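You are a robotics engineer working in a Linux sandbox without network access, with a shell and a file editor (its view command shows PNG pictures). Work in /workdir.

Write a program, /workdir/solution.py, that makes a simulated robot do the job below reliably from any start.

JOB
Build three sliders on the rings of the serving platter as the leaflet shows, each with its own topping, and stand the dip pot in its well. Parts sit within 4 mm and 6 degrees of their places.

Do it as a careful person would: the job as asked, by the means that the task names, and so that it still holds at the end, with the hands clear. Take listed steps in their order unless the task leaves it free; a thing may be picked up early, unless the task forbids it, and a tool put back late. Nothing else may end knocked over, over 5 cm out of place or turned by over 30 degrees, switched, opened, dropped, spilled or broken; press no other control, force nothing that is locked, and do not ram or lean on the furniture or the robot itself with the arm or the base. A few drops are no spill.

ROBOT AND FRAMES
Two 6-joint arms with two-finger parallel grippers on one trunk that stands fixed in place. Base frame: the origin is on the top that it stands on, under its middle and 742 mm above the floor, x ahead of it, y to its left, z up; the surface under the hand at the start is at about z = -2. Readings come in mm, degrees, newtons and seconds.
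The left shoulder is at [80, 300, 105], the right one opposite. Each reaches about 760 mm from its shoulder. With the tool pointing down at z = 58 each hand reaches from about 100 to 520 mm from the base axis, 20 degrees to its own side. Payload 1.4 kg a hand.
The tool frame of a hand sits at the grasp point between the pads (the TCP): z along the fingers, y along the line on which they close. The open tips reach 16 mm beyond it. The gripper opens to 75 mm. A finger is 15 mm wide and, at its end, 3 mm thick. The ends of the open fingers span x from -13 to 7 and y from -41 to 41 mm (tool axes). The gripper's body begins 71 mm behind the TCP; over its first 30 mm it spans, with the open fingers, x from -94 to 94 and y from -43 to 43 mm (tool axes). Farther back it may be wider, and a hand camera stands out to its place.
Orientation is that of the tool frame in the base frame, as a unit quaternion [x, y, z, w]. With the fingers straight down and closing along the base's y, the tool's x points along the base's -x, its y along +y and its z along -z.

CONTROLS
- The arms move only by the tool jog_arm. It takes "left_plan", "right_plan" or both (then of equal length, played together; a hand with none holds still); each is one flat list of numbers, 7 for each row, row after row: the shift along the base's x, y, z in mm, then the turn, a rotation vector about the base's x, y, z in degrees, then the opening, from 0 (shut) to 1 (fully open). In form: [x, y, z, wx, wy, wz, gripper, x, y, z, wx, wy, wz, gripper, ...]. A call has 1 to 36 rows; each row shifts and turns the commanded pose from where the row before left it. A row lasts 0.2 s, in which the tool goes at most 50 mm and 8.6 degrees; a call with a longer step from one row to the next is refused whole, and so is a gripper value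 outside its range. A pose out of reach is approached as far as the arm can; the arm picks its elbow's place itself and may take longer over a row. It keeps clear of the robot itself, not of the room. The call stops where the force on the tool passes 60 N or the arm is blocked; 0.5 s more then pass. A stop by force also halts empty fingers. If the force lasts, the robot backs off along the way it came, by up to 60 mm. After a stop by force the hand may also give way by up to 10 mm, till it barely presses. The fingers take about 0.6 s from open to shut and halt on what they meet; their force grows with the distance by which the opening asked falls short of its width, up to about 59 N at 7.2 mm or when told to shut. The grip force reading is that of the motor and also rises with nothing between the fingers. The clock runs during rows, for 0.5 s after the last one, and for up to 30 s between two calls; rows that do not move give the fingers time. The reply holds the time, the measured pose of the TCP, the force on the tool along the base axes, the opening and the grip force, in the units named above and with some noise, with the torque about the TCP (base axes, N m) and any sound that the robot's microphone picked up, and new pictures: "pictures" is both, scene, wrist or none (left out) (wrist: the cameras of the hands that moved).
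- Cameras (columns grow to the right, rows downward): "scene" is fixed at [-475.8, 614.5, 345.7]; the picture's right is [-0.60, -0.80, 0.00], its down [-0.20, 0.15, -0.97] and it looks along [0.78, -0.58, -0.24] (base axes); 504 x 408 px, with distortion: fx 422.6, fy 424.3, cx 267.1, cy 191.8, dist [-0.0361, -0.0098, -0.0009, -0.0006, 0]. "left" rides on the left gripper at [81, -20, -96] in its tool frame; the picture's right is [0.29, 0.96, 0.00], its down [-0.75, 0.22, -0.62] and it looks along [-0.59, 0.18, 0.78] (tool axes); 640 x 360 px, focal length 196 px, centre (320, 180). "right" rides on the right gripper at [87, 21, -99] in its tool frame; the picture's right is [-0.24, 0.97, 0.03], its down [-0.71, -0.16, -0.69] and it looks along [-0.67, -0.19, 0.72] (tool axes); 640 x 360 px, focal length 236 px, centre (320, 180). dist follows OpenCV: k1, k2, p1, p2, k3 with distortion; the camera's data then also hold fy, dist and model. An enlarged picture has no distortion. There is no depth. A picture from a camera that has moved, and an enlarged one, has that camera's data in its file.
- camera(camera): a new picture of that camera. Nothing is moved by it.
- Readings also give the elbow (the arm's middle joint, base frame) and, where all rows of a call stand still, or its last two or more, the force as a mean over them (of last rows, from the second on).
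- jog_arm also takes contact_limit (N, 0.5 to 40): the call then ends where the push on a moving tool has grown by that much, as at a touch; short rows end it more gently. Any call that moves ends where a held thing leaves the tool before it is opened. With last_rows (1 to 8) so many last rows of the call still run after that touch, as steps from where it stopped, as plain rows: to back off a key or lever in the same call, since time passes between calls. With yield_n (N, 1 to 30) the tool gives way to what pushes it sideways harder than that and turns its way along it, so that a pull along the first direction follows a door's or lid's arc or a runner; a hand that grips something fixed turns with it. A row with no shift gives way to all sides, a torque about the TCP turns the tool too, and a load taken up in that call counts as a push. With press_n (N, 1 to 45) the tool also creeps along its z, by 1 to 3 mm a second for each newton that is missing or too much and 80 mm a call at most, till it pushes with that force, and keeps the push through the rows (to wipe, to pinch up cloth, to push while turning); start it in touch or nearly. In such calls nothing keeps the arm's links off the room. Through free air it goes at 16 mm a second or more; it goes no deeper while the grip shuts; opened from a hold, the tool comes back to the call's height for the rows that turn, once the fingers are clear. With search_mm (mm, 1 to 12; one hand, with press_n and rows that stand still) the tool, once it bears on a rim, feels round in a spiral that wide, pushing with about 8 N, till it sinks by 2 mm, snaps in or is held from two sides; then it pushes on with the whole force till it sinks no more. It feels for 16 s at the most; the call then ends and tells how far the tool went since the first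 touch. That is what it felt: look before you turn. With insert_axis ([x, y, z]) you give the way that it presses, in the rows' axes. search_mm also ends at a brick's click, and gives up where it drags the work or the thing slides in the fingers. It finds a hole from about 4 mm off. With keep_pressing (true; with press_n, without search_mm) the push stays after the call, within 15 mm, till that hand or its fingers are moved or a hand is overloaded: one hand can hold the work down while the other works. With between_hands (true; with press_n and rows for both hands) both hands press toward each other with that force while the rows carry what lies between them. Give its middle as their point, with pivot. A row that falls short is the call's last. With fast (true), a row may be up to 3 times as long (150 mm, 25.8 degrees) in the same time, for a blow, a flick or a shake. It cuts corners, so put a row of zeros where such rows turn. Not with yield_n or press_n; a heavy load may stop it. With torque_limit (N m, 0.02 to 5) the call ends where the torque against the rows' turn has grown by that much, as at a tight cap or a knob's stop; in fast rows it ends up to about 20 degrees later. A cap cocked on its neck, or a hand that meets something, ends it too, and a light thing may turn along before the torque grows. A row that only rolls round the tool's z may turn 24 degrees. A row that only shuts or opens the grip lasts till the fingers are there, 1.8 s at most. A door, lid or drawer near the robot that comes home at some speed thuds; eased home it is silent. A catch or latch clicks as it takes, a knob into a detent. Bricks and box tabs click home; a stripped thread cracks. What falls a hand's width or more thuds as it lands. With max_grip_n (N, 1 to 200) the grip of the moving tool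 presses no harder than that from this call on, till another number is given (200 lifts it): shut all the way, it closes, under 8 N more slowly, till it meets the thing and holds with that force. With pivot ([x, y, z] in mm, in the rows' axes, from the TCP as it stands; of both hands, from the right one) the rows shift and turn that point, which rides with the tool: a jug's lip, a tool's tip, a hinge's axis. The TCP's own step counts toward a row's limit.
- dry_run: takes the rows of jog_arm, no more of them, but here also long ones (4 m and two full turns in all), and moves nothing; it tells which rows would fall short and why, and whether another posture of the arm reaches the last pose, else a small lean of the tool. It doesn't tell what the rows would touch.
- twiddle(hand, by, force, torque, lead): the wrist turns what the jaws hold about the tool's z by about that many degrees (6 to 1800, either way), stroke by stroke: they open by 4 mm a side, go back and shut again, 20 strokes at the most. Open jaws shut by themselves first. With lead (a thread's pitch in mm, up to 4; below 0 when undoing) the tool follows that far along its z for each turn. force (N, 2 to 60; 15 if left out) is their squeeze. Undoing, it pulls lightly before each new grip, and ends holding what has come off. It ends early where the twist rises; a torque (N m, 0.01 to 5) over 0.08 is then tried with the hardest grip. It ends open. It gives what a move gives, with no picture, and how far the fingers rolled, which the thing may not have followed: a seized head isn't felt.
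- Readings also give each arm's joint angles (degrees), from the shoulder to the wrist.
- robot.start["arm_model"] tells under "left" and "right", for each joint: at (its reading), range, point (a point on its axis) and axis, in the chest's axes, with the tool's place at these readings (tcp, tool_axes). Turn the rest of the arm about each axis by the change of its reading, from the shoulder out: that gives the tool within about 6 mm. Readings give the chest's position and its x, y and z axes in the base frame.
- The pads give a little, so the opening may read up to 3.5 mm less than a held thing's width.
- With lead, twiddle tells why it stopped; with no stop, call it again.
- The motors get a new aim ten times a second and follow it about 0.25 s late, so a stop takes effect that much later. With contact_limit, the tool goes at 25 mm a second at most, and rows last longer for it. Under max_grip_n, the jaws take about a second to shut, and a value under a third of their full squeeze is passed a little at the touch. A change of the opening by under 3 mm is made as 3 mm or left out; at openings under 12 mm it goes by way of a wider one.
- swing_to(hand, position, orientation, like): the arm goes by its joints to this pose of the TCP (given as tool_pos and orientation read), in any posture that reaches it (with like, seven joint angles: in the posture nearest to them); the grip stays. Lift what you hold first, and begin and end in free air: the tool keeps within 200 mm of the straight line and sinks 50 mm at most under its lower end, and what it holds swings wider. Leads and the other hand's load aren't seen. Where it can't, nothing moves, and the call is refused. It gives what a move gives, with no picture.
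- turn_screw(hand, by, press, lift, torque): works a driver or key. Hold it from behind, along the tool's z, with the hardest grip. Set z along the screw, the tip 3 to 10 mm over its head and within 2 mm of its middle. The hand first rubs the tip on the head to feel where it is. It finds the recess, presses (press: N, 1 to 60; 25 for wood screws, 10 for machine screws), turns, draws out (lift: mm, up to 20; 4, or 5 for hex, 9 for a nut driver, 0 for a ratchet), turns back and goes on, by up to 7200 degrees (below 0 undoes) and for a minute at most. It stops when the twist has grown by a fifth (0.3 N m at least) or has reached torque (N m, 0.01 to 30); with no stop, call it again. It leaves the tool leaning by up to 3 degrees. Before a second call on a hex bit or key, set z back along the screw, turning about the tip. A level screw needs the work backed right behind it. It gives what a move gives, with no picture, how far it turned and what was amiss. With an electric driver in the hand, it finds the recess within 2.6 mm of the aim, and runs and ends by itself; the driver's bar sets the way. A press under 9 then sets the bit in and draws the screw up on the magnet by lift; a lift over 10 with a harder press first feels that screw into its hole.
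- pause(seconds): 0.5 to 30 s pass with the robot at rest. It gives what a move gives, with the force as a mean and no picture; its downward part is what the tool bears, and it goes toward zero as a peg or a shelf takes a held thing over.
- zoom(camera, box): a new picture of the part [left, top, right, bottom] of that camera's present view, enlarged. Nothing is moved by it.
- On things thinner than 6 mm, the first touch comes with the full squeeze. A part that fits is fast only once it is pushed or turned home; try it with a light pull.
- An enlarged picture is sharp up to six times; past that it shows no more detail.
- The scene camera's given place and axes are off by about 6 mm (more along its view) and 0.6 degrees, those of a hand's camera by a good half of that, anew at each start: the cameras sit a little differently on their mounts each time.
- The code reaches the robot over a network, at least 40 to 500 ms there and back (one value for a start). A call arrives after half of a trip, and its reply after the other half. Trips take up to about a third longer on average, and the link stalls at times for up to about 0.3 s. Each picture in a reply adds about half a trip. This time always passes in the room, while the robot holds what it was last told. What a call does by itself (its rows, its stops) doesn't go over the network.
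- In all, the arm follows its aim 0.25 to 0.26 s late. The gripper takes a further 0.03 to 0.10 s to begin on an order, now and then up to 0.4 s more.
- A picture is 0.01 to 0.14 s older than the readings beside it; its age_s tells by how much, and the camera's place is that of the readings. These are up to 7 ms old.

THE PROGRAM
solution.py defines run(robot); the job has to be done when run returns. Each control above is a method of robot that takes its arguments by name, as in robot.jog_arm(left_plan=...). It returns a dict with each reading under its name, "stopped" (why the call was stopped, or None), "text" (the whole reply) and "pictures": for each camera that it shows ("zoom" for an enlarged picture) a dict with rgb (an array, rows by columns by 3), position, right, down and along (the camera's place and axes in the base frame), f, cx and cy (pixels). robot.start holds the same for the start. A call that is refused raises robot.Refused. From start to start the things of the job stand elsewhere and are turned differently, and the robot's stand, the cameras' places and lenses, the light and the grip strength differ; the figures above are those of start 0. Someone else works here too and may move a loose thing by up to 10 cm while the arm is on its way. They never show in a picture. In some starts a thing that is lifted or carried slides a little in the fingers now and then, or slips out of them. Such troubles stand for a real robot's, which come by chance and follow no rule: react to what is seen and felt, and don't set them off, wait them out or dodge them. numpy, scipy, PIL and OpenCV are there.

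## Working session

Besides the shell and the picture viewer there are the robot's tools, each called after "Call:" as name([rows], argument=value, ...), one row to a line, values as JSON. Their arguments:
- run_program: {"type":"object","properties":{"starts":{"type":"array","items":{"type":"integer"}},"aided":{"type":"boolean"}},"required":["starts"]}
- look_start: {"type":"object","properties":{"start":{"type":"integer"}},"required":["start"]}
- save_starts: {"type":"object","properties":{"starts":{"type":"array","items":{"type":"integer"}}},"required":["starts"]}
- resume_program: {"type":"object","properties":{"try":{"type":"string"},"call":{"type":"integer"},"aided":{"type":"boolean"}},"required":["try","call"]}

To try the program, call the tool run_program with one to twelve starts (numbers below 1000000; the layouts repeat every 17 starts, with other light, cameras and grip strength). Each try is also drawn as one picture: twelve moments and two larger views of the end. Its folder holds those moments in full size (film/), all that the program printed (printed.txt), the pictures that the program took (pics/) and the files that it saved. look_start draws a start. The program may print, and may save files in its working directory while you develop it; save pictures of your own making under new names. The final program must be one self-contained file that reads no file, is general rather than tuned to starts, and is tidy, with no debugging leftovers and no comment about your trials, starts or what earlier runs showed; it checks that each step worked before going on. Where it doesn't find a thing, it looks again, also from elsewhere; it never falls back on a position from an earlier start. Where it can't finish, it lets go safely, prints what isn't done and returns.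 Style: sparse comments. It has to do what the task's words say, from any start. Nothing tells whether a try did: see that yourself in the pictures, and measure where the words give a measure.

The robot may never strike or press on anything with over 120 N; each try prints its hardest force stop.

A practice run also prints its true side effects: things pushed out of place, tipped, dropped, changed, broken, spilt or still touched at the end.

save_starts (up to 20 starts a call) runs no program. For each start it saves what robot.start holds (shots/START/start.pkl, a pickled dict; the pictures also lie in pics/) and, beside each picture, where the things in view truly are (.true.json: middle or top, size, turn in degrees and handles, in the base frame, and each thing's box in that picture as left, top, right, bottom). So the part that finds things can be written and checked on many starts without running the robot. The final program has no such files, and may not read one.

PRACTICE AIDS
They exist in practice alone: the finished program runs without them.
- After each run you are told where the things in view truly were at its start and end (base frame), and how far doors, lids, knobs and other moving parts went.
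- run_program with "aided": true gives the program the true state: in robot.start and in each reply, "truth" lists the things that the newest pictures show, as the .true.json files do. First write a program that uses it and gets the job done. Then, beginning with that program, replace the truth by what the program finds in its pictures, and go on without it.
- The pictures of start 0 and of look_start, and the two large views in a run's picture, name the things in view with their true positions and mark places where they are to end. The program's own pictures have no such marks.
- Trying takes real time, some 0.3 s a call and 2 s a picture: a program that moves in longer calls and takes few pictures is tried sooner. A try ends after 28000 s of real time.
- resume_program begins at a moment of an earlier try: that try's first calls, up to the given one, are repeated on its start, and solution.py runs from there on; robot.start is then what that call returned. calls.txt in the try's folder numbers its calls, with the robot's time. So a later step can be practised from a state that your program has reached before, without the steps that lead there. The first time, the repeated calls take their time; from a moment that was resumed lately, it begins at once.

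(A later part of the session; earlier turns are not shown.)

```bash
cd /workdir && cat dev/src/d_scene.py
```

```text
class Thing:
    """A part, by the middle of its foot, or the platter. Its height is rest @ (table, tray floor, size)."""

    def __init__(self, kind, p, R, rest):
        self.kind, self.p, self.R, self.rest = kind, p, R, rest


ON_TABLE, ON_TRAY = np.array([1., 0., 0.]), np.array([1., 1., 0.])


def on_platter(height=0.):
    return np.array([1., 0., BOARD_HEIGHT + height])


class Scene:
    """What the cameras have seen, and the estimate that explains it best."""

    # Table height, tray floor, common size; then for each kind its own size and the bias of its edges in pixels.
    USUAL = np.r_[-4, TRAY_FLOOR, 1, np.zeros(2 * len(KINDS))]
    SPREAD = np.r_[8, 0.3, 0.06, [0.01, 0.3] * len(KINDS)]

    def __init__(self, arms):
        self.arms, self.views, self.parts, self.platter, self.rims = arms, [], [], None, []
        self.common = self.USUAL.copy()

    @property
    def size(self):
        return self.common[2]

    def level(self, rest):
        return rest @ self.common[:3]

    def spot(self, point):
        return self.platter.p + self.size * self.platter.R @ point

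    def local(self, p):
        return (p - self.platter.p) @ self.platter.R / self.size

    def top(self, part):
        return (part.p + self.size * CLOUD[part.kind] @ part.R.T)[:, 2].max()

    def covered(self, part):
        return any(apart(other.p, part.p) < 25 and other.p[2] > part.p[2] + 4 for other in self.parts)

    def add(self, arm, picture):
        view = View(picture)
        R = view.R @ arm.eye_axes.T
        view.q = arm.joints(view.p - R @ arm.stated_eye, R)[0]
        view.arm, view.width, view.slack, view.seen = arm, arm.width, np.zeros(6), {}
        if arm.last_view:
            view.slack, view.seen, arm.last_view.seen = arm.last_view.slack, arm.last_view.seen, {}
        self.aim(view)
        self.mask(view)
        self.views.append(view)
        arm.last_view = view
        return view

    @staticmethod
    def aim(view):
        view.hand_p, view.hand_R, by_errors = view.arm.locate(view.q, view.slack)
        view.p, view.R = view.hand_p + view.hand_R @ view.arm.eye, view.hand_R @ view.arm.eye_axes
        return by_errors

    def mask(self, view):
        view.cover[:] = 0
        order = sorted(self.parts, key=lambda t: t.p[2] - apart(t.p, view.p))
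        view.rank = {part: i + 1 for i, part in enumerate(order)}
        for part in order:
            view.hide(part.p + self.size * CLOUD[part.kind] @ part.R.T, view.rank[part])
        held = view.arm.held
        if held:
            view.hide(view.hand_p + (held.p + self.size * CLOUD[held.part.kind] @ held.R.T) @ view.hand_R.T, 200)
        for sections in (finger(view.width, -1), finger(view.width, 1)):
            for pair in zip(sections, sections[1:]):
                view.hide(view.hand_p + np.vstack(pair) @ view.hand_R.T, 255)

    @staticmethod
    def sighting(view, found):
        """A fit in the camera's frame, with the errors that averaging over edge points does not remove."""
        d = (found.p - view.p) @ view.R
        information = twice(view.R.T) @ found.information @ twice(view.R)
        if found.kind == 'platter':
            noise, depth = np.diag([0.1] * 3 + [0.002] * 3) ** 2, 0.002
        else:
            noise = np.diag([0.25 + 0.3 * norm(d) / view.f] * 3 + [0.03] * 3) ** 2
            depth = 0.02 if found.resting else 0.008
            axis = found.R[:, 2] @ view.R
            noise[3:, 3:] += 100 * np.outer(axis, axis)
        noise[:3, :3] += depth ** 2 * np.outer(d, d)
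        return SimpleNamespace(kind=found.kind, d=d / found.size, R=view.R.T @ found.R, shown=found.shown, f=view.f,
                               weight=solve(np.eye(6) + information @ noise, information),
                               trust=200 if found.kind == 'platter' and found.match > 0.85 else 20)

    def sighted(self, view, sighting):
        """The pose that one sighting gives, and how its place depends on the common values."""
        factor = np.zeros(len(self.common))
        factor[2] = 1
        if sighting.kind in KINDS:
            i = 3 + 2 * KINDS.index(sighting.kind)
            factor[i:i + 2] = 1, sighting.d[2] / sighting.f / RADIUS[sighting.kind]
        ray = view.R @ sighting.d
        return view.p + ray * (factor @ self.common), view.R @ sighting.R, np.outer(ray, factor)

    def adjust(self, rounds=2):
        """Robust least squares over the common values, the arms' errors, the things and each view's slack."""
        views = [view for view in self.views if view.seen]
        things = list(dict.fromkeys(thing for view in views for thing in view.seen))
        ends = np.cumsum([0, len(self.common)] + [len(Arm.SPREAD)] * 2 + [6] * len(things))
        index = {key: slice(a, b) for key, a, b in zip([self, *self.arms, *things], ends, ends[1:])}
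        n, stiff = ends[-1], np.repeat([0.5, 0.2 * DEG], 3) ** -2
        for _ in range(rounds):
            H, b, slacks = np.zeros((n, n)), np.zeros(n), []
            prior = np.r_[self.SPREAD, Arm.SPREAD, Arm.SPREAD] ** -2
            H[np.diag_indices(n)] = np.r_[prior, np.tile([1e-4] * 3 + [1.] * 3, len(things))]
            b[:len(prior)] = -prior * np.concatenate([self.common - self.USUAL] + [a.errors for a in self.arms])
            for thing in things:
                if thing.rest is not None:
                    i = index[thing].start
                    columns = [0, 1, 2, i + 2, i + 3, i + 4]
                    J = np.hstack([np.outer([-1, 0, 0], thing.rest), np.eye(3)])
                    w = np.array([0.15, 0.001, 0.001]) ** -2
                    H[np.ix_(columns, columns)] += J.T * w @ J
                    b[columns] -= J.T * w @ [thing.p[2] - self.level(thing.rest), -thing.R[1, 2], thing.R[0, 2]]
            for view in views:
                by_errors = self.aim(view)
                columns = np.r_[(index[self], index[view.arm], *(index[thing] for thing in view.seen))]
                m, own = len(columns), np.eye(6 * len(view.seen))
                rows, weighted, misses = [], [], []
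                for k, (thing, sighting) in enumerate(view.seen.items()):
                    p, R, by_common = self.sighted(view, sighting)
                    turn = rotvec(R @ thing.R.T) if thing.kind == 'platter' else skew(thing.R[:, 2]) @ R[:, 2]
                    miss, by_hand = np.concatenate([p - thing.p, turn]), lever(p - view.hand_p)
                    rows.append(np.hstack([np.vstack([by_common, 0 * by_common]), by_hand @ by_errors,
                                           -own[6 * k:6 * k + 6], by_hand]))
                    weighted.append(sighting.weight @ rows[-1] / (1 + miss @ sighting.weight @ miss / sighting.trust))
                    misses.append(miss)
                A, c = np.vstack(rows).T @ np.vstack(weighted), -np.concatenate(misses) @ np.vstack(weighted)
                slack = solve(A[m:, m:] + np.diag(stiff), np.column_stack([A[m:, :m], c[m:] - stiff * view.slack]))
                H[np.ix_(columns, columns)] += A[:m, :m] - A[:m, m:] @ slack[:, :m]
                b[columns] += c[:m] - A[:m, m:] @ slack[:, m]
                slacks.append((columns, slack))
            x = solve(H, b)
            self.common += x[index[self]]
            for arm in self.arms:
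                arm.errors += x[index[arm]]
            for thing in things:
                thing.p, thing.R = thing.p + x[index[thing]][:3], rot(x[index[thing]][3:]) @ thing.R
            for view, (columns, slack) in zip(views, slacks):
                view.slack = view.slack + slack[:, -1] - slack[:, :-1] @ x[columns]
        for view in self.views:
            self.aim(view)

    def detect(self, view, kinds, z, tilt=3., expected=()):
        """Things of these kinds that stand at about height z: the best fit and the likeness to each kind."""
        centre = view.p + view.R[:, 2] * 150
        spots = list(circles(view, z + 14, centre, 300, np.arange(21, 39, 1.5), 0.42)[:20])
        if 'dip pot' in kinds:
            spots += list(circles(view, z + 35, centre, 300, np.arange(20, 30, 1.5), 0.42)[:20])
        detections = []
        for spot in spots:
            fits, scores = {}, {}
            for kind in [kind for kind in kinds if WAIST[kind] > spot[2] - z - 15]:
                foot = z + (BOARD_HEIGHT - TRAY_FLOOR) * (kind == 'ring')
                p = view.p + (spot - view.p) * (view.p[2] - foot - WAIST[kind]) / (view.p[2] - spot[2])
                guess = SimpleNamespace(kind=kind, p=np.r_[p[:2], foot], R=np.eye(3), size=self.size, match=1)
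                if likeness(view, guess) > 0.01:
                    found = fit(view, kind, guess.p, guess.R, self.size, 12., tilt)
                    if found and found.shown > 0.55 and abs(found.p[2] - foot) < 0.15 * norm(p - view.p):
                        fits[kind], scores[kind] = found, likeness(view, found)
            if scores and max(scores.values()) > 0.25:
                best = max(scores, key=lambda kind: scores[kind] * (1.3 if kind in expected else 1))
                detections.append((fits[best], scores))
        detections.sort(key=lambda d: -max(d[1].values()) * d[0].match)
        return [d for i, d in enumerate(detections) if all(apart(d[0].p, e[0].p) > 35 for e in detections[:i])]

    def take_stock(self):
        """Builds the map from all views so far. Gives the names of what is still missing."""
        self.parts, self.platter, entries = [], None, []
        for view in self.views:
            self.mask(view)
            if not hasattr(view, 'detections'):
                view.detections = [(self.sighting(view, found), scores)
                                   for found, scores in self.detect(view, KINDS + ['ring'], self.level(ON_TRAY))]
            entries += [(view, *detection) for detection in view.detections]
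        entries.sort(key=lambda e: norm(e[1].d) / max(e[2].values()))
        for gate in (0, 18, 25, 30, 30):
            votes = {}
            for view in self.views:
                view.seen = {}
            for view, sighting, scores in entries:
                rest = on_platter() if sighting.kind == 'ring' else ON_TRAY
                ray = view.R @ sighting.d
                p = view.p + ray * ((self.level(rest) - view.p[2]) / ray[2] if gate else self.size)
                thing = min(votes, key=lambda t: apart(t.p, p), default=None)
                if thing is None or apart(thing.p, p) >= gate:
                    thing = Thing(sighting.kind, p, np.eye(3), rest)
                    votes[thing] = dict.fromkeys(KINDS + ['ring'], 0.)
                if thing.kind == sighting.kind:
                    view.seen[thing] = sighting
                for kind, score in scores.items():
                    votes[thing][kind] += score ** 2 * min(1, (260 / norm(sighting.d)) ** 2)
            self.adjust(5)
        self.votes = votes  #D
        rings = [t for t in votes if max(votes[t], key=votes[t].get) == 'ring']
        self.platter = self.find_platter([ring.p for ring in rings], self.views)
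        others = [t for t in votes if t not in rings and (self.platter is None or self.outside(t.p) > 0)]
        others.sort(key=lambda t: -max(votes[t].values()))
        others = [t for i, t in enumerate(others) if all(apart(t.p, stronger.p) > 45 for stronger in others[:i])]
        table = np.array([[votes[t][kind] for kind in KIT] for t in others]).reshape(-1, len(KIT))
        missing = list(KIT)
        for i, j in zip(*linear_sum_assignment(table, maximize=True)):
            if table[i, j] > max(0.6, 0.4 * table[i].max()):
                self.parts.append(Thing(KIT[j], others[i].p, np.eye(3), ON_TRAY))
                missing.remove(KIT[j])
        for _ in range(2):
            for view in self.views:
                self.mask(view)
                view.seen = {}
                self.track(view, self.landmarks())
            self.adjust(4)
        return missing + ['platter'] * (self.platter is None)

    def find_platter(self, rings, views):
        guesses = []
        for (a, b), (i, j) in product(combinations(rings, 2), product(range(3), repeat=2)):
            if i != j and abs(apart(a, b) / apart(RINGS[i], RINGS[j]) / self.size - 1) < 0.1:
                d = (b - a) * np.sign(j - i)
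                R = rot(np.arctan2(d[1], d[0]) * UP)
                p = (a + b - self.size * R @ (RINGS[i] + RINGS[j])) / 2
                if all(apart(p, guess.p) > 20 for guess in guesses):
                    guesses.append(Thing('platter', np.r_[p[:2], self.level(on_platter())], R, on_platter()))
        evidence = {}
        for guess in guesses:
            fits = [fit(view, 'platter', guess.p, guess.R, self.size, 8.) for view in views]
            if any(found and found.match > 0.65 and found.shown > 0.4 for found in fits):
                evidence[guess] = sum(found.evidence for found in fits if found)
        print('platter evidence', np.round(sorted(evidence.values())))  #D
        return max(evidence, key=evidence.get, default=None)

    def find_trays(self):
        """Fits a rim round the parts on either side of the platter."""
        for side in (-1, 1):
            anchors = {part: part.p for part in self.parts if side * (part.p[1] - self.platter.p[1]) > 0}
            if not anchors:
                continue
            P = np.array(list(anchors.values()))
            middle, t = np.r_[P.mean(0)[:2], self.common[0] + TRAY_RIM - 1], np.arange(-260, 261, 2.)
            X = middle + np.stack(np.broadcast_arrays(t[None], t[:, None], 0), -1)
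            edges, total = 0, 1e-3
            for view in self.views:
                u = view.project(X)
                weight = view.sees(u, 0) * ((X - view.p) @ view.R[:, 2] > 50) * (250 / norm(X - view.p, axis=2)) ** 4
                edges, total = edges + directions(view.sample(u), 0.03) @ [1, 1j] * weight, total + weight
            best = 0, None
            for angle in np.arange(180) * DEG:
                R, aligned = rot(angle * UP), np.real(edges / total * np.exp(-2j * angle))
                turned = cv2.warpAffine(aligned, cv2.getRotationMatrix2D((130, 130), angle / DEG, 1), aligned.shape)
                low, high = ((P - middle) @ R).min(0) - 20, ((P - middle) @ R).max(0) + 20
                lines = [gaussian_filter1d(image[(t > low[k]) & (t < high[k])].mean(0), 1.5)
                         for k, image in ((1, turned), (0, -turned.T))]
                for half in np.outer(np.arange(0.88, 1.1, 0.01), TRAY):
                    scores = np.array([np.interp([t - h, t + h], t, line).sum(0) * (t - h < a) * (t + h > b)
                                       for line, h, a, b in zip(lines, half, low, high)])
                    if scores.max(1).sum() > best[0]:
                        best = scores.max(1).sum(), (middle + R[:, :2] @ t[scores.argmax(1)], R, half)
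            print('tray', round(best[0], 2), best[1][0], best[1][2] * 2, rotvec(best[1][1])[2] / DEG)  #D
            if best[0] > 1.5:
                self.rims.append((anchors, *best[1]))

    def trays(self):
        """Middle, axes and half size of each tray. They follow their parts as the map is refined."""
        for anchors, middle, R, half in self.rims:
            yield middle + np.median([part.p - p for part, p in anchors.items()], 0), R, half

    def track(self, view, things):
        """Fits things of the map in a view. Gives those that should be in plain sight and are not."""
        absent = []
        for thing in things:
            distance, rank = norm(thing.p - view.p), view.rank.get(thing, 0)
            view.seen.pop(thing, None)
            if distance > 400:
                continue
            stacked = thing.kind not in ('platter', 'dip pot') and thing.rest is not None and thing.rest[2] > 0
            if stacked or thing.rest is ON_TRAY or thing is self.platter:
                found = fit(view, thing.kind, thing.p, thing.R, self.size, 8., 0.3 if stacked else 1.5, rank, stacked)
            else:
                found = fit_leaning(view, thing.kind, thing.p, thing.R, self.size, rank)
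            if found and (found.shown > 0.45 or thing is self.platter):
                if confirmed(view, found, rank):
                    view.seen[thing] = self.sighting(view, found)
                elif distance < 280 and (found.match < 0.4 if thing is self.platter else found.shown > 0.6):
                    absent.append(thing)
        return absent

    def landmarks(self):
        """What is followed from view to view. Layers of a stack look too much alike from the side."""
        parts = [part for part in self.parts if part.rest is ON_TRAY and not self.covered(part)]
        return parts + [self.platter] * bool(self.platter)

    def forget(self, thing):
        """The thing has moved: its earlier sightings go on serving the arms' calibration only."""
        former = copy(thing)
        for view in self.views:
            if thing in view.seen:
                view.seen[former] = view.seen.pop(thing)
        return former

    def missing(self):
        kinds = list(KIT)
        for part in self.parts + [arm.held.part for arm in self.arms if arm.held]:
            kinds.remove(OVERTURNED.get(part.kind, part.kind))
        return kinds

    def update(self, view, things):
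        """Takes a new view in, following things that have shifted. Gives those that are gone."""
        absent = self.track(view, things)
        self.adjust()
        for thing in [thing for thing in things if thing in view.seen and view.seen[thing].shown > 0.6]:
            p = self.sighted(view, view.seen[thing])[0]
            distance = norm(p - view.p)
            if norm(np.cross(p - thing.p, p - view.p)) > (1 + distance / 100) * distance:
                print('   shifted', thing.kind, p - thing.p, round(distance))  #D
                sighting = view.seen.pop(thing)
                if distance < 260:
                    self.forget(thing)
                    view.seen[thing], thing.p = sighting, p
                self.adjust()
        view.arm.slack = view.slack
        return absent

    def drift(self, view, bun):
        """How far a stack has slid, from the near side of its bottom bun. None if that is not seen."""
        for reach in (4., 8.):
            found = fit(view, 'stack', bun.p, bun.R, self.size, reach, 0.3, resting=True)
            if found and found.match > 0.55 and abs(found.p[2] - bun.p[2]) < 7:
                ray = found.p + HEIGHT[bun.kind] / 2 * UP - view.p
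                ray[:2] *= 1 - 0.9 * RADIUS[bun.kind] / norm(ray[:2])
                return found.p - bun.p - ray * (found.p - bun.p)[2] / ray[2]
        return None

    def outside(self, X):
        """How far points are outside the platter's footprint."""
        return self.size * (abs(self.local(X)) - BOARD)[..., :2].max(-1)

    def find_rest(self, view, part):
        """Takes a stray part to lie flat on what is under it, unless the view fits clearly better with a lean."""
        on_tray = any((abs((part.p - middle) @ R) - half)[:2].max() < 0 for middle, R, half in self.trays())
        rest = on_platter() if self.outside(part.p) < 0 else ON_TRAY if on_tray else ON_TABLE
        if under := [HEIGHT[other.kind] for other in self.parts if other is not part and apart(other.p, part.p) < 22]:
            rest = rest + sum(under) * UP
        p, rank = np.r_[part.p[:2], self.level(rest)], view.rank[part]
        flat = fit(view, part.kind, p, np.eye(3), self.size, 14., 0.3, rank, True)
        free = fit_leaning(view, part.kind, part.p, part.R, self.size, rank)
        print('   rest', rest, flat and (round(flat.match, 2), flat.p - p), free and (round(free.match, 2), free.p - p, free.R[:2, 2] / DEG))  #D
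        if flat and free and flat.match > max(0.8, free.match - 0.08) and abs(flat.p[2] - p[2]) < 3.5:
            self.forget(part)
            part.p, part.R, part.rest = flat.p, np.eye(3), rest

    def explained(self, view, found, scores):
        """Whether a fit is only a known part mistaken for another, or lies where it would be hidden."""
        middle = found.p + HEIGHT[found.kind] / 2 * found.R[:, 2]
        for part in self.parts:
            top = self.top(part)
            heights = np.array([(part.p[2] + top) / 2, top, middle[2]])
            misses = apart(view.p + np.outer(heights - view.p[2], middle - view.p) / (middle[2] - view.p[2]), part.p)
            mistaken = misses[0] < 14 and scores.get(part.kind, 0) >= scores[found.kind]
            if mistaken or (middle[2] < top + 2 and any(misses < [22, 22, 35])):
                return True
        floor = on_platter() if self.outside(found.p) < -15 else ON_TABLE
        return found.p[2] < self.level(floor) - 11

    def discover(self, view, kinds):
        """A part of one of these kinds that is not on the map, at whatever height it lies."""
        best, part = 0.6, None
        highest = max([self.top(p) for p in self.parts if p.kind != 'dip pot'] + [self.level(on_platter())])
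        for z in np.arange(self.level(ON_TRAY), highest + 10, 16):
            for found, scores in self.detect(view, list(dict.fromkeys(KINDS + kinds)), z, 10., kinds):
                score = scores[found.kind] * (0.5 + found.match / 2) * (found.kind in kinds)
                if score > best and found.p[2] < highest + 15 and not self.explained(view, found, scores):
                    best, part = score, Thing(found.kind, found.p, found.R, None)
        return part
```

```bash
cd /workdir && cat dev/src/f_job.py
```

```text
SURVEY = [(25, 290, 140), (15, 160, 145), (-45, 160, 145), (-25, 290, 140)]
SEARCH = [(0, 220, 140), (-50, 280, 140), (-70, 220, 140), (-40, 340, 135), (-15, 340, 135), (40, 220, 140),
          (-20, 160, 145), (20, 340, 135), (-65, 350, 135), (-90, 200, 140)]
PARKED, READY = (35, 180, 145), (0, 250, 140)
MEETING = np.array([290., 0., 220.])
SQUEEZE = {'dip pot': 9., 'bottom bun': 1.5, 'tomato': 1.5, 'top bun': 1.5}


class Job:
    def __init__(self, robot):
        self.robot = robot
        self.arms = [Arm(name, robot.start) for name in ('left', 'right')]
        self.scene = Scene(self.arms)
        self.planner = Planner(self.scene)
        self.active, self.served, self.doubted = self.arms[0], {}, {}

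    # Moving

    def jog(self, steps, rest=1, **options):
        plans = {arm.name + '_plan': [float(v) for row in rows + [[0] * 6] * rest for v in (*row, arm.opening / 75)]
                 for arm, rows in steps.items()}
        reply = readings = self.robot.jog_arm(**plans, **options)
        if reply['stopped']:
            # Fingers that have lost their part need this long to show it.
            readings = self.robot.pause(seconds=1.5)
        for arm in self.arms:
            arm.read(readings)
            arm.last_view = None
        if reply['stopped'] or any('reach' in k or 'sound' in k for k in reply): print('   !!', reply['stopped'], [(k, v) for k, v in reply.items() if 'reach' in k or 'sound' in k])  #D
        return reply

    def move(self, goals, stride=42., **options):
        """Moves hands to true poses, by at most stride mm a row."""
        ends = {arm: arm.reading_within_reach(*pose) for arm, pose in goals.items()}
        for n in range(1, 35):
            steps = {}
            for arm, end in ends.items():
                poses = sweep(arm, arm.p, arm.R, *end, n)
                steps[arm] = [np.r_[q - p, rotvec(S @ R.T) / DEG] for (p, R), (q, S) in zip(poses, poses[1:])]
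            if all(norm(row[:3]) <= stride and norm(row[3:]) <= 8.4 for rows in steps.values() for row in rows):
                return self.jog(steps, **options)
        self.move({arm: sweep(arm, *arm.pose(), *pose, 2)[1] for arm, pose in goals.items()}, stride)
        return self.move(goals, stride, **options)

    def settle(self, arm, point, target, across, above):
        """Steps a point of the hand down to just above a target. Single rows are the arm's most exact moves."""
        last, aim = np.zeros(2), arm.p[2]
        for attempt in range(14):
            p, R = arm.pose()
            miss = target - p - R @ point
            gap, off = -miss[2], norm(miss[:2])
            print('      settle', -miss)  #D
            if gap < above and off < across * (1 if gap > 0 else 1.6) + 0.1 * max(attempt - 3, 0):
                return True
            if arm.p[2] > aim + 7 or (arm.held and not self.holding(arm)):
                break
            height = max(gap / 2 - 1, 0.6 * above) + 0.7 * min(off, 2)
            shift = np.r_[miss[:2], min(height - gap, 0)] if gap > 0 else 2.5 * UP
            overshot = gap > 0 and miss[:2] @ last < -0.4 * last @ last
            shift = shift / max(2 if overshot else 1, norm(shift) / 8)
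            self.jog({arm: [arm.nudge(shift)]}, rest=0)
            last, aim = miss[:2] * (off > 1), aim + shift[2]
        return False

    def travel(self, arm, p, R):
        """Up, over and down to a pose. False if the held part is lost on the way."""
        start_p, start_R = arm.pose()
        height = self.planner.travel_height(arm, p, R)
        legs = [(np.r_[p[:2], max(height, p[2])], R)]
        if start_p[2] < height - 3:
            legs.insert(0, (np.r_[start_p[:2], height + 2], start_R))
        if p[2] < height - 3:
            legs.append((p, R))
        for pose in legs:
            for _ in range(3):
                stopped = self.move({arm: pose}, 28. if arm.held else 42.)['stopped']
                print('      travel', pose[0], arm.pose()[0] - pose[0], arm.width)  #D
                if arm.held and not self.holding(arm):
                    return False
                if norm(arm.pose()[0] - pose[0]) < 8:
                    break
                if stopped and 'left the tool' not in stopped:
                    raise Unfinished(f'the {arm.name} arm is blocked')
        return True

    def park(self, arm):
        p, R = arm.station(*PARKED)
        if norm(arm.pose()[0] - p) > 30:
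            self.travel(arm, p, R)

    def make_room(self, arm):
        self.park(self.arms[arm is self.arms[0]])
        self.active = arm

    # Looking

    def close_up(self, arm, point):
        """An enlarged picture round a point of the tool frame."""
        view = View(self.robot.start['pictures'][arm.name])
        view.p, view.R = arm.eye, arm.eye_axes
        half = np.array([16, 9]) * round(view.f / 26)
        middle = np.clip(view.project(point), half, view.cover.shape[::-1] - half).astype(int)
        return self.robot.zoom(camera=arm.name, box=np.r_[middle - half, middle + half].tolist())['pictures']['zoom']

    def look(self, arm):
        """Takes a picture and brings the map up to date with it."""
        scene = self.scene
        view = scene.add(arm, self.robot.camera(camera=arm.name)['pictures'][arm.name])
        view.absent = scene.update(view, scene.landmarks())
        print('   look', len(scene.views), [t.kind[:3] for t in view.seen], 'absent', [t.kind for t in view.absent], view.slack[:3], round(scene.size, 4))  #D
        for part in view.absent:
            if part in scene.parts and (found := scene.discover(view, [part.kind])):
                print('   moved', part.kind, part.p, found.p)  #D
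                scene.parts[scene.parts.index(part)] = found
        for old in scene.views[:-1]:
            old.image = old.cover = None
        return view

    def inspect(self, arm, part):
        """Measures a part in a close view. False if it has moved; one that is not there goes off the map."""
        scene, before, (p, R) = self.scene, part.p, arm.pose()
        if part not in scene.parts:
            return False
        view = scene.add(arm, self.close_up(arm, (part.p + HEIGHT[part.kind] / 2 * UP - p) @ R))
        if part.rest is None and part.kind != 'dip pot':
            scene.find_rest(view, part)
        scene.update(view, [part])
        print('   inspect', len(scene.views), part.kind, part in view.seen, part.p - before, view.slack[:3])  #D
        if part not in view.seen:
            scene.parts.remove(part)
        elif part.kind == 'dip pot' and scene.sighted(view, view.seen[part])[1][2, 2] < np.cos(4.5 * DEG):
            part.rest = None
            scene.adjust()
        return part in view.seen and apart(part.p, before) < 10

    def calibrate_cameras(self):
        views = {arm: [] for arm in self.arms}
        for station in reversed(SURVEY):
            self.move({arm: arm.station(*station) for arm in self.arms}, rest=2)
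            for arm in self.arms:
                view = View(self.close_up(arm, TIPS))
                view.p, view.R = arm.stated_eye, arm.eye_axes
                views[arm].append(view)
        for arm in self.arms:
            shift, score = fingertips(views[arm], arm.width)
            print('   tips', arm.name, shift, round(score, 2))  #D
            if score < 0.25:
                raise Unfinished(f'the {arm.name} camera does not show the fingertips')
            arm.eye = arm.stated_eye + shift

    def survey(self):
        scene = self.scene
        self.calibrate_cameras()
        for arm in self.arms:
            scene.add(arm, self.robot.start['pictures'][arm.name])
            arm.opening = 0.
        for station in SURVEY:
            reply = self.move({arm: arm.station(*station) for arm in self.arms}, rest=2, pictures='wrist')
            for arm in self.arms:
                scene.add(arm, reply['pictures'][arm.name])
        stations = list(SEARCH)
        while True:
            self.move({arm: arm.station(*PARKED) for arm in self.arms})
            missing = scene.take_stock()
            print('stock', missing, scene.common[:3], scene.size)  #D
            if not missing:
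                return scene.find_trays()
            if not stations:
                raise Unfinished('not found: ' + ', '.join(missing))
            for arm in self.arms:
                for station in stations[:3]:
                    reply = self.move({arm: arm.station(*station)}, rest=2, pictures='wrist')
                    scene.add(arm, reply['pictures'][arm.name])
                self.move({arm: arm.station(*PARKED)})
            del stations[:3]

    def viewpoints(self, arms):
        """Takes pictures from above where the first hand is, then from ever farther away."""
        p, R = arms[0].pose()
        stops = [(arm, arm.station(*station)) for arm in arms for station in SURVEY + SEARCH]
        stops.sort(key=lambda stop: apart(stop[1][0], p) + 100 * (stop[0] is not arms[0]))
        for arm, pose in [(arms[0], (np.r_[p[:2], 135], R))] + stops:
            self.make_room(arm)
            self.travel(arm, *pose)
            yield self.look(arm)

    def search_parts(self):
        scene = self.scene
        for view in self.viewpoints(self.arms if self.active is self.arms[0] else self.arms[::-1]):
            while (kinds := scene.missing()) and (found := scene.discover(view, either_way_up(kinds))):
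                print('   found', found.kind, found.p, found.R[:, 2])  #D
                scene.parts.append(found)
                self.doubt(self.tops_near(found.p, 85))
            if not scene.missing():
                return
        raise Unfinished('not found again: ' + ', '.join(scene.missing()))

    def search_platter(self, arm):
        scene = self.scene
        for view in self.viewpoints([arm]):
            if scene.platter not in view.seen and not self.served:
                rings = [found.p for found, _ in scene.detect(view, ['ring'], scene.level(ON_TRAY))]
                scene.platter = scene.find_platter(rings, [view]) or scene.platter
                scene.update(view, [scene.platter])
            print('   platter search', scene.platter.p, scene.platter in view.seen)  #D
            if scene.platter in view.seen:
                return
        raise Unfinished('the platter is not found again')

    # Handling

    @staticmethod
    def hold(arm):
        """How far the tips are below the held part's top, and how far they have closed past its width."""
        held, kind = arm.held, arm.held.part.kind
        return (held.p - TIPS) @ held.R[:, 2] + HEIGHT[kind] * held.size, 2 * RADIUS[kind] * held.size - arm.width

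    def holding(self, arm):
        depth, pinch = self.hold(arm)
        return depth > 0 and -5 < pinch < 20

    def grasp(self, arm, part):
        arm.opening, across = 0., 2 * RADIUS[part.kind] * self.scene.size
        for _ in range(2):
            self.jog({arm: []}, rest=4, max_grip_n=SQUEEZE.get(OVERTURNED.get(part.kind, part.kind), 3.))
        print('   width', part.kind, round(arm.width - across, 1))  #D
        (p, R), squash = arm.pose(), np.diag([1, min(1, (arm.width + 1) / across), 1])
        foot, bias = (part.p - p) @ R * [1, 0, 1], np.array([0.55, 0.45 * arm.side, 0])
        arm.held = SimpleNamespace(part=part, size=self.scene.size, p=foot - bias, R=squash @ R.T @ part.R, bias=bias,
                                   taken_with=R)

    def release(self, arm):
        """Opens the fingers and lifts them clear of the part."""
        kind, (depth, pinch) = arm.held.part.kind, self.hold(arm)
        if pinch > depth + 4:
            # The tips may rest on top of the part and would drag it as they open.
            print('   !! lift first', depth, pinch)  #D
            self.jog({arm: [arm.nudge(5 * UP)]})
        arm.opening, arm.held = self.planner.opening(kind), None
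        for _ in range(4):
            if arm.width < arm.opening - 3:
                self.jog({arm: []}, rest=3)
        self.rise(arm, HEIGHT[kind] + 16)

    def rise(self, arm, by):
        p, R = arm.pose()
        for _ in range(3):
            if arm.pose()[0][2] < p[2] + by - 6:
                self.move({arm: (p + by * UP, R)}, 12.)

    def see_held(self, arm):
        """Fits the held part in a close view: its seeming shift in the hand, and its axes."""
        held = arm.held
        view = self.scene.add(arm, self.close_up(arm, held.p + HEIGHT[held.part.kind] / 2 * held.R[:, 2]))
        self.scene.update(view, [])  #D
        p, R = view.hand_p + view.hand_R @ (held.p + held.bias), view.hand_R @ held.R
        best, result = 0, (np.zeros(3), held.R)
        for reach, tilt, doubt in (3., 0.2, 0), (12., 0.2, 0.05), (12., 10., 0.18):
            found = fit(view, held.part.kind, p, R, held.size, reach, tilt)
            if confirmed(view, found) and found.match - doubt > best:
                best, result = found.match - doubt, ((found.p - p) @ view.hand_R, view.hand_R.T @ found.R)
        if not best: print('   held part not seen', arm.width)  #D
        return result

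    def follow_held(self, arm, lifted=True):
        """Notes where the part has been pushed or has slid to in the fingers. False if it has left them."""
        held, down = arm.held, -arm.pose()[1][2] * [1, 0, 1]
        if self.holding(arm):
            shift, R = self.see_held(arm)
            # The distance from the camera is too uncertain to count in full.
            ray, aside = held.p - HEIGHT[held.part.kind] / 2 * down - arm.eye, np.cross([0, 1, 0], down)
            sunk = solve(np.column_stack([down, ray, [0, 1, 0]]), shift)[0]
            step = aside * (shift @ (0.78 * aside + 0.31 * down))
            print('   held', held.p, 'raw', shift, 'along', round(sunk if lifted else step @ aside, 1), rotvec(R @ inv(held.R)) / DEG, arm.width)  #D
            if lifted and (sunk > 2 or norm(R[:, 2] - held.R[:, 2]) > 5 * DEG):
                step, held.R = sunk * down, R
                print('   slid')  #D
            held.p, held.bias = held.p + step, held.bias + shift - step
        return self.holding(arm)

    def grip_pose(self, plan, above):
        part = plan.part
        axes = lean(part.R[:, 2]) if part.R[2, 2] < np.cos(5 * DEG) else np.eye(3)
        p, R = self.planner.grip_pose(part.kind, part.p, axes, plan.yaw, plan.tilt)
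        return p + above * axes[:, 2], R

    def hover(self, plan):
        """Brings the open fingers over the part. False if it has moved away."""
        arm, part = plan.arm, plan.part
        over = HEIGHT[part.kind] * self.scene.size - TIP_HEIGHT.get(part.kind, 2.5)
        self.make_room(arm)
        arm.opening = self.planner.opening(part.kind)
        self.travel(arm, *self.grip_pose(plan, max(over + 16, 36)))
        self.look(arm)
        return self.inspect(arm, part)

    def pick(self, plan):
        """Takes up the part that the hand hovers over. False if it is not held afterwards."""
        scene, arm, part = self.scene, plan.arm, plan.part
        over = HEIGHT[part.kind] * scene.size - TIP_HEIGHT.get(part.kind, 2.5)
        self.move({arm: self.grip_pose(plan, over + 6)}, 15.)
        if not self.inspect(arm, part):
            return False
        p, R = self.grip_pose(plan, over + 1)
        self.settle(arm, TIPS, p + R @ TIPS, 2.2, 9.)
        self.move({arm: self.grip_pose(plan, 4.)}, 15.)
        if not self.inspect(arm, part):
            return False
        p, R = self.grip_pose(plan, -1.2)
        if not self.settle(arm, TIPS, p + R @ TIPS, 1.6, 2.2):
            return False
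        self.grasp(arm, part)
        scene.parts.remove(part)
        foot = arm.held.p
        if self.follow_held(arm, lifted=False):
            # A part that the closing fingers push aside drags what it lies on.
            if norm(arm.held.p - foot) > 1.8:
                self.doubt(self.tops_near(part.p, 25))
            self.rise(arm, 20)
        if not self.follow_held(arm):
            self.release(arm)
        return arm.held is not None

    def hand_over(self, plan):
        """Passes an overturned part to the other hand, which takes it by its top."""
        scene, giver, taker, held, part = self.scene, plan.arm, plan.then.arm, plan.arm.held, plan.then.part
        height, across = HEIGHT[part.kind] * scene.size, 2 * RADIUS[part.kind] * scene.size
        level = rot([-giver.side * 90 * DEG, 0, 0])
        offered, facing = level @ attitude(0, plan.tilt), level @ DOWN @ rot(taker.side * 90 * DEG * UP)
        taker.opening = 75.
        for arm in (giver, taker):
            self.travel(arm, *arm.station(*READY))
        self.move({giver: (MEETING - offered @ held.p, offered)}, 28.)
        p, R = giver.pose()
        print('   giver', p + R @ held.p, R @ held.R[:, 2], giver.width)  #D
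        part.p, part.R = p + R @ (held.p + height * held.R[:, 2]), R @ held.R @ DOWN
        for gap in height + 30, height + 8, 6, 0, 0:
            axes = facing @ lean(part.R[:, 2] @ facing)
            self.move({taker: self.planner.grip_pose(part.kind, part.p + gap * axes[:, 2], axes, 0, 0)}, 15.)
            p, R = taker.pose()
            view = scene.add(taker, self.close_up(taker, (part.p + height / 2 * axes[:, 2] - p) @ R))
            scene.parts.append(part); scene.update(view, []); scene.parts.pop()  #D
            found = fit(view, part.kind, part.p, part.R, scene.size, 18., 6.)
            print('   offered', len(scene.views), found and (round(found.match, 2), round(found.shown, 2), (found.p - part.p) @ R, (found.p - p) @ R, found.R[:, 2] @ R / DEG))  #D
            if found and found.match > 0.55:
                part.p, part.R = found.p, found.R
        part.R = lean(part.R[:, 2])
        # Two full grips at once would dent the thin bun. The giver's lower finger bears the part till it is gripped.
        easing = [(giver, across - 4.5, 2)] * (part.kind == 'bottom bun')
        for arm, opening, rows in easing + [(taker, 0., 2), (giver, across - 1, 6), (giver, 75., 2)]:
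            arm.opening = opening
            self.jog({arm: []}, rest=rows, max_grip_n=SQUEEZE[part.kind])
            print('      pass', giver.width - across, taker.width - across)  #D
        giver.held = None
        self.grasp(taker, part)
        self.follow_held(taker)  #D
        p, R = giver.pose()
        self.move({giver: (p + 55 * level[:, 2], R)}, 15.)
        self.follow_held(taker)
        for arm in (giver, taker):
            self.move({arm: arm.station(*READY)}, 28.)
        self.make_room(taker)
        self.follow_held(taker)

    def put_back(self, arm):
        held, R = arm.held, arm.held.taken_with
        if self.travel(arm, held.part.p - R @ held.p + 20 * UP, R):
            self.settle(arm, held.p, held.part.p, 2., 2.8)
        self.release(arm)

    def put(self, plan, point):
        """Sets the held part down at a point of the platter's frame. Gives the part if it is seen there."""
        scene, arm, held = self.scene, plan.arm, plan.arm.held
        spot, brim = scene.spot(point), max(-point[2], 0) * scene.size
        yaw = self.planner.approach(arm, plan.part, spot, np.eye(3), plan.tilt, spot[2] + 14)[1]
        if yaw is None:
            return self.put_back(arm)

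        def goal(above):
            R = attitude(yaw, plan.tilt)
            R = lean(np.cross(*(R @ held.R).T[:2])).T @ R
            return scene.spot(point) + (brim + above) * UP - R @ held.p, R

        if not self.travel(arm, *goal(headroom(arm) + 5)):
            return self.release(arm)
        platter = scene.platter
        if platter in self.look(arm).absent:
            self.search_platter(arm)
            if scene.platter is not platter:
                return self.put(plan, point)
            self.travel(arm, *goal(headroom(arm) + 5))
        if self.follow_held(arm):
            # The farther the arm is stretched, the more it overshoots on its way down.
            self.move({arm: goal(max(8, apart(spot, arm.base) / 42))}, 15.)
            self.look(arm)
        if self.follow_held(arm):
            if brim:
                self.settle(arm, held.p, scene.spot(point) + brim * UP, 0.7, 3.)
            self.settle(arm, held.p, scene.spot(point), 1., 2.8)
        self.release(arm)
        part = Thing(plan.part.kind, scene.spot(point), np.eye(3), on_platter(point[2]))
        stack = [layer for layer in self.served if apart(layer.p, part.p) < 25]
        scene.parts.append(part)
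        self.look(arm)
        seen = self.inspect(arm, part)
        if stack:
            self.check_stack(arm, stack, apart(part.p, scene.spot(point)) if seen else np.inf)
        return part if seen else None

    def check_stack(self, arm, stack, miss):
        """A part that touches down while the hand still moves drags the layers under it along."""
        p, R = arm.pose()
        view = self.scene.add(arm, self.close_up(arm, (stack[0].p - p) @ R))
        drift = self.scene.drift(view, stack[0])
        print('   drift', drift, round(miss, 1))  #D
        if drift is not None and norm(drift) > 1.8:
            for layer in stack:
                self.scene.forget(layer)
                layer.p = layer.p + drift
            if not all(self.sits(layer, self.served[layer], 2.8) for layer in stack):
                return self.doubt(stack)
        if miss > 4.5:
            self.doubt(stack[-1:])

    # The job

    def below(self, step):
        return [part for part, served in self.served.items() if served == step - 3 > 0]

    def tops_near(self, p, distance):
        return [part for part in self.served if apart(part.p, p) < distance and not self.scene.covered(part)]

    def doubt(self, parts):
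        """These served parts may have been knocked, so their steps are taken up again."""
        for part in parts:
            self.doubted[self.served.pop(part)] = self.scene.forget(part)
            print('   !! doubt', part.kind, part.p)  #D

    def middles(self, step):
        """What a step's part is to be centred on, in the platter's frame: its ring and the layer below."""
        point = STEPS[step][1]
        return [point] + [np.r_[self.scene.local(part.p)[:2], point[2]] for part in self.below(step)]

    def sits(self, part, step, tolerance):
        spots = [self.scene.spot(point) for point in self.middles(step)]
        level = abs(part.p[2] - spots[0][2]) < 4 and part.R[2, 2] > np.cos(3.5 * DEG)
        return part.kind == KIT[step] and level and all(apart(part.p, spot) < tolerance for spot in spots)

    def choose(self, kind, point, avoid):
        """Plans the next carry. What is in the way is set aside first, and strays are used before fresh parts."""
        scene, spot = self.scene, self.scene.spot(point)
        loose = sorted((part for part in scene.parts if part not in self.served), key=lambda part: norm(part.p - spot))
        near = [part for part in loose if apart(part.p, spot) < 62 * scene.size]
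        suited = [part for part in near if part.kind == kind][:1] or [part for part in loose if part.kind == kind]
        if overturned := [part for part in loose if part.kind in OVERTURNED]:
            plan = self.planner.turn_over(max(overturned, key=scene.top), avoid)
        elif others := [part for part in near if part not in suited]:
            plan = self.planner.aside(max(others, key=scene.top), avoid)
        else:
            plans = {part: self.planner.route(part, spot, avoid) for part in suited}
            plan = plans[min(plans, key=lambda part: plans[part].cost - 50 * (part.rest is not ON_TRAY))]
        if plan.cost == np.inf:
            raise Unfinished(f'there is no way to carry the {kind} to its place')
        print('PLAN', kind, point, plan.arm.name, plan.part.p, 'tilt', plan.tilt, 'turn', round(plan.yaw - plan.arm.bearing(plan.part.p)), 'cost', round(plan.cost, 1), plan.stop)  #D
        return plan

    def serve(self, step):
        """Brings a part to its place on the platter, again and again until it is seen there."""
        scene, kind, point = self.scene, KIT[step], np.mean(self.middles(step), 0)
        undone, avoid, tolerance = self.undone(), [], 3.4 if kind == 'dip pot' else 2.6
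        for _ in range(12):
            if scene.missing():
                self.search_parts()
            if self.undone() != undone:
                return
            plan = self.choose(kind, point, avoid)
            if not self.hover(plan):
                continue
            part = plan.part
            # A layer that has been shifted may have taken the one below along.
            if plan.stop is None and apart(self.doubted.pop(step, part).p, part.p) > 1.8 and self.below(step):
                return self.doubt(self.below(step))
            if not self.sits(part, step, tolerance - 0.25):
                if not self.pick(plan):
                    avoid += [(plan.arm, plan.yaw)] * (part in scene.parts)
                    continue
                if part.kind in OVERTURNED:
                    self.hand_over(plan)
                    plan = plan.then
                part = self.put(plan, point if plan.stop is None else plan.stop)
            print('   placed', kind, part and ((part.p - scene.spot(STEPS[step][1])) @ scene.platter.R, scene.sighted(scene.views[-1], scene.views[-1].seen[part])[1][:2, 2] / DEG))  #D
            if part and self.sits(part, step, tolerance) and self.undone() == undone:
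                self.served[part] = step
                return
            if part and plan.stop is None:
                tolerance = min(tolerance + 0.25, 3.4)
        raise Unfinished(f'the {kind} does not come to lie in its place')

    def undone(self):
        return [step for step in range(len(STEPS)) if step not in self.served.values()]

    def build(self):
        scene = self.scene

        def urgency(step):
            """Layer by layer, and in a layer the farthest ring first, so that little is carried over fresh stacks."""
            layer = (step + 2) // 3
            kinds = KIT[3 * layer - 2:3 * layer + 1]
            sources = [part.p for part in scene.parts if part.kind in kinds and part not in self.served]
            return layer, step not in self.doubted, -sum(apart(scene.spot(STEPS[step][1]), p) for p in sources)

        self.survey()
        for _ in range(3 * len(STEPS)):
            if not self.undone():
                return
            self.serve(min(self.undone(), key=urgency))
        raise Unfinished('the parts do not stay in their places')

    def withdraw(self):
        for arm in self.arms:
            if arm.held:
                self.put_back(arm)
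            self.park(arm)


def run(robot):
    job = Job(robot)
    try:
        job.build()
        print('The platter is complete.')
    except (Unfinished, robot.Refused) as reason:
        print(f'Stopped: {reason}. Not in place:', ', '.join(KIT[step] for step in job.undone()))
    try:
        job.withdraw()
    except (Unfinished, robot.Refused) as reason:
        print(f'The hands are not clear: {reason}.')
```

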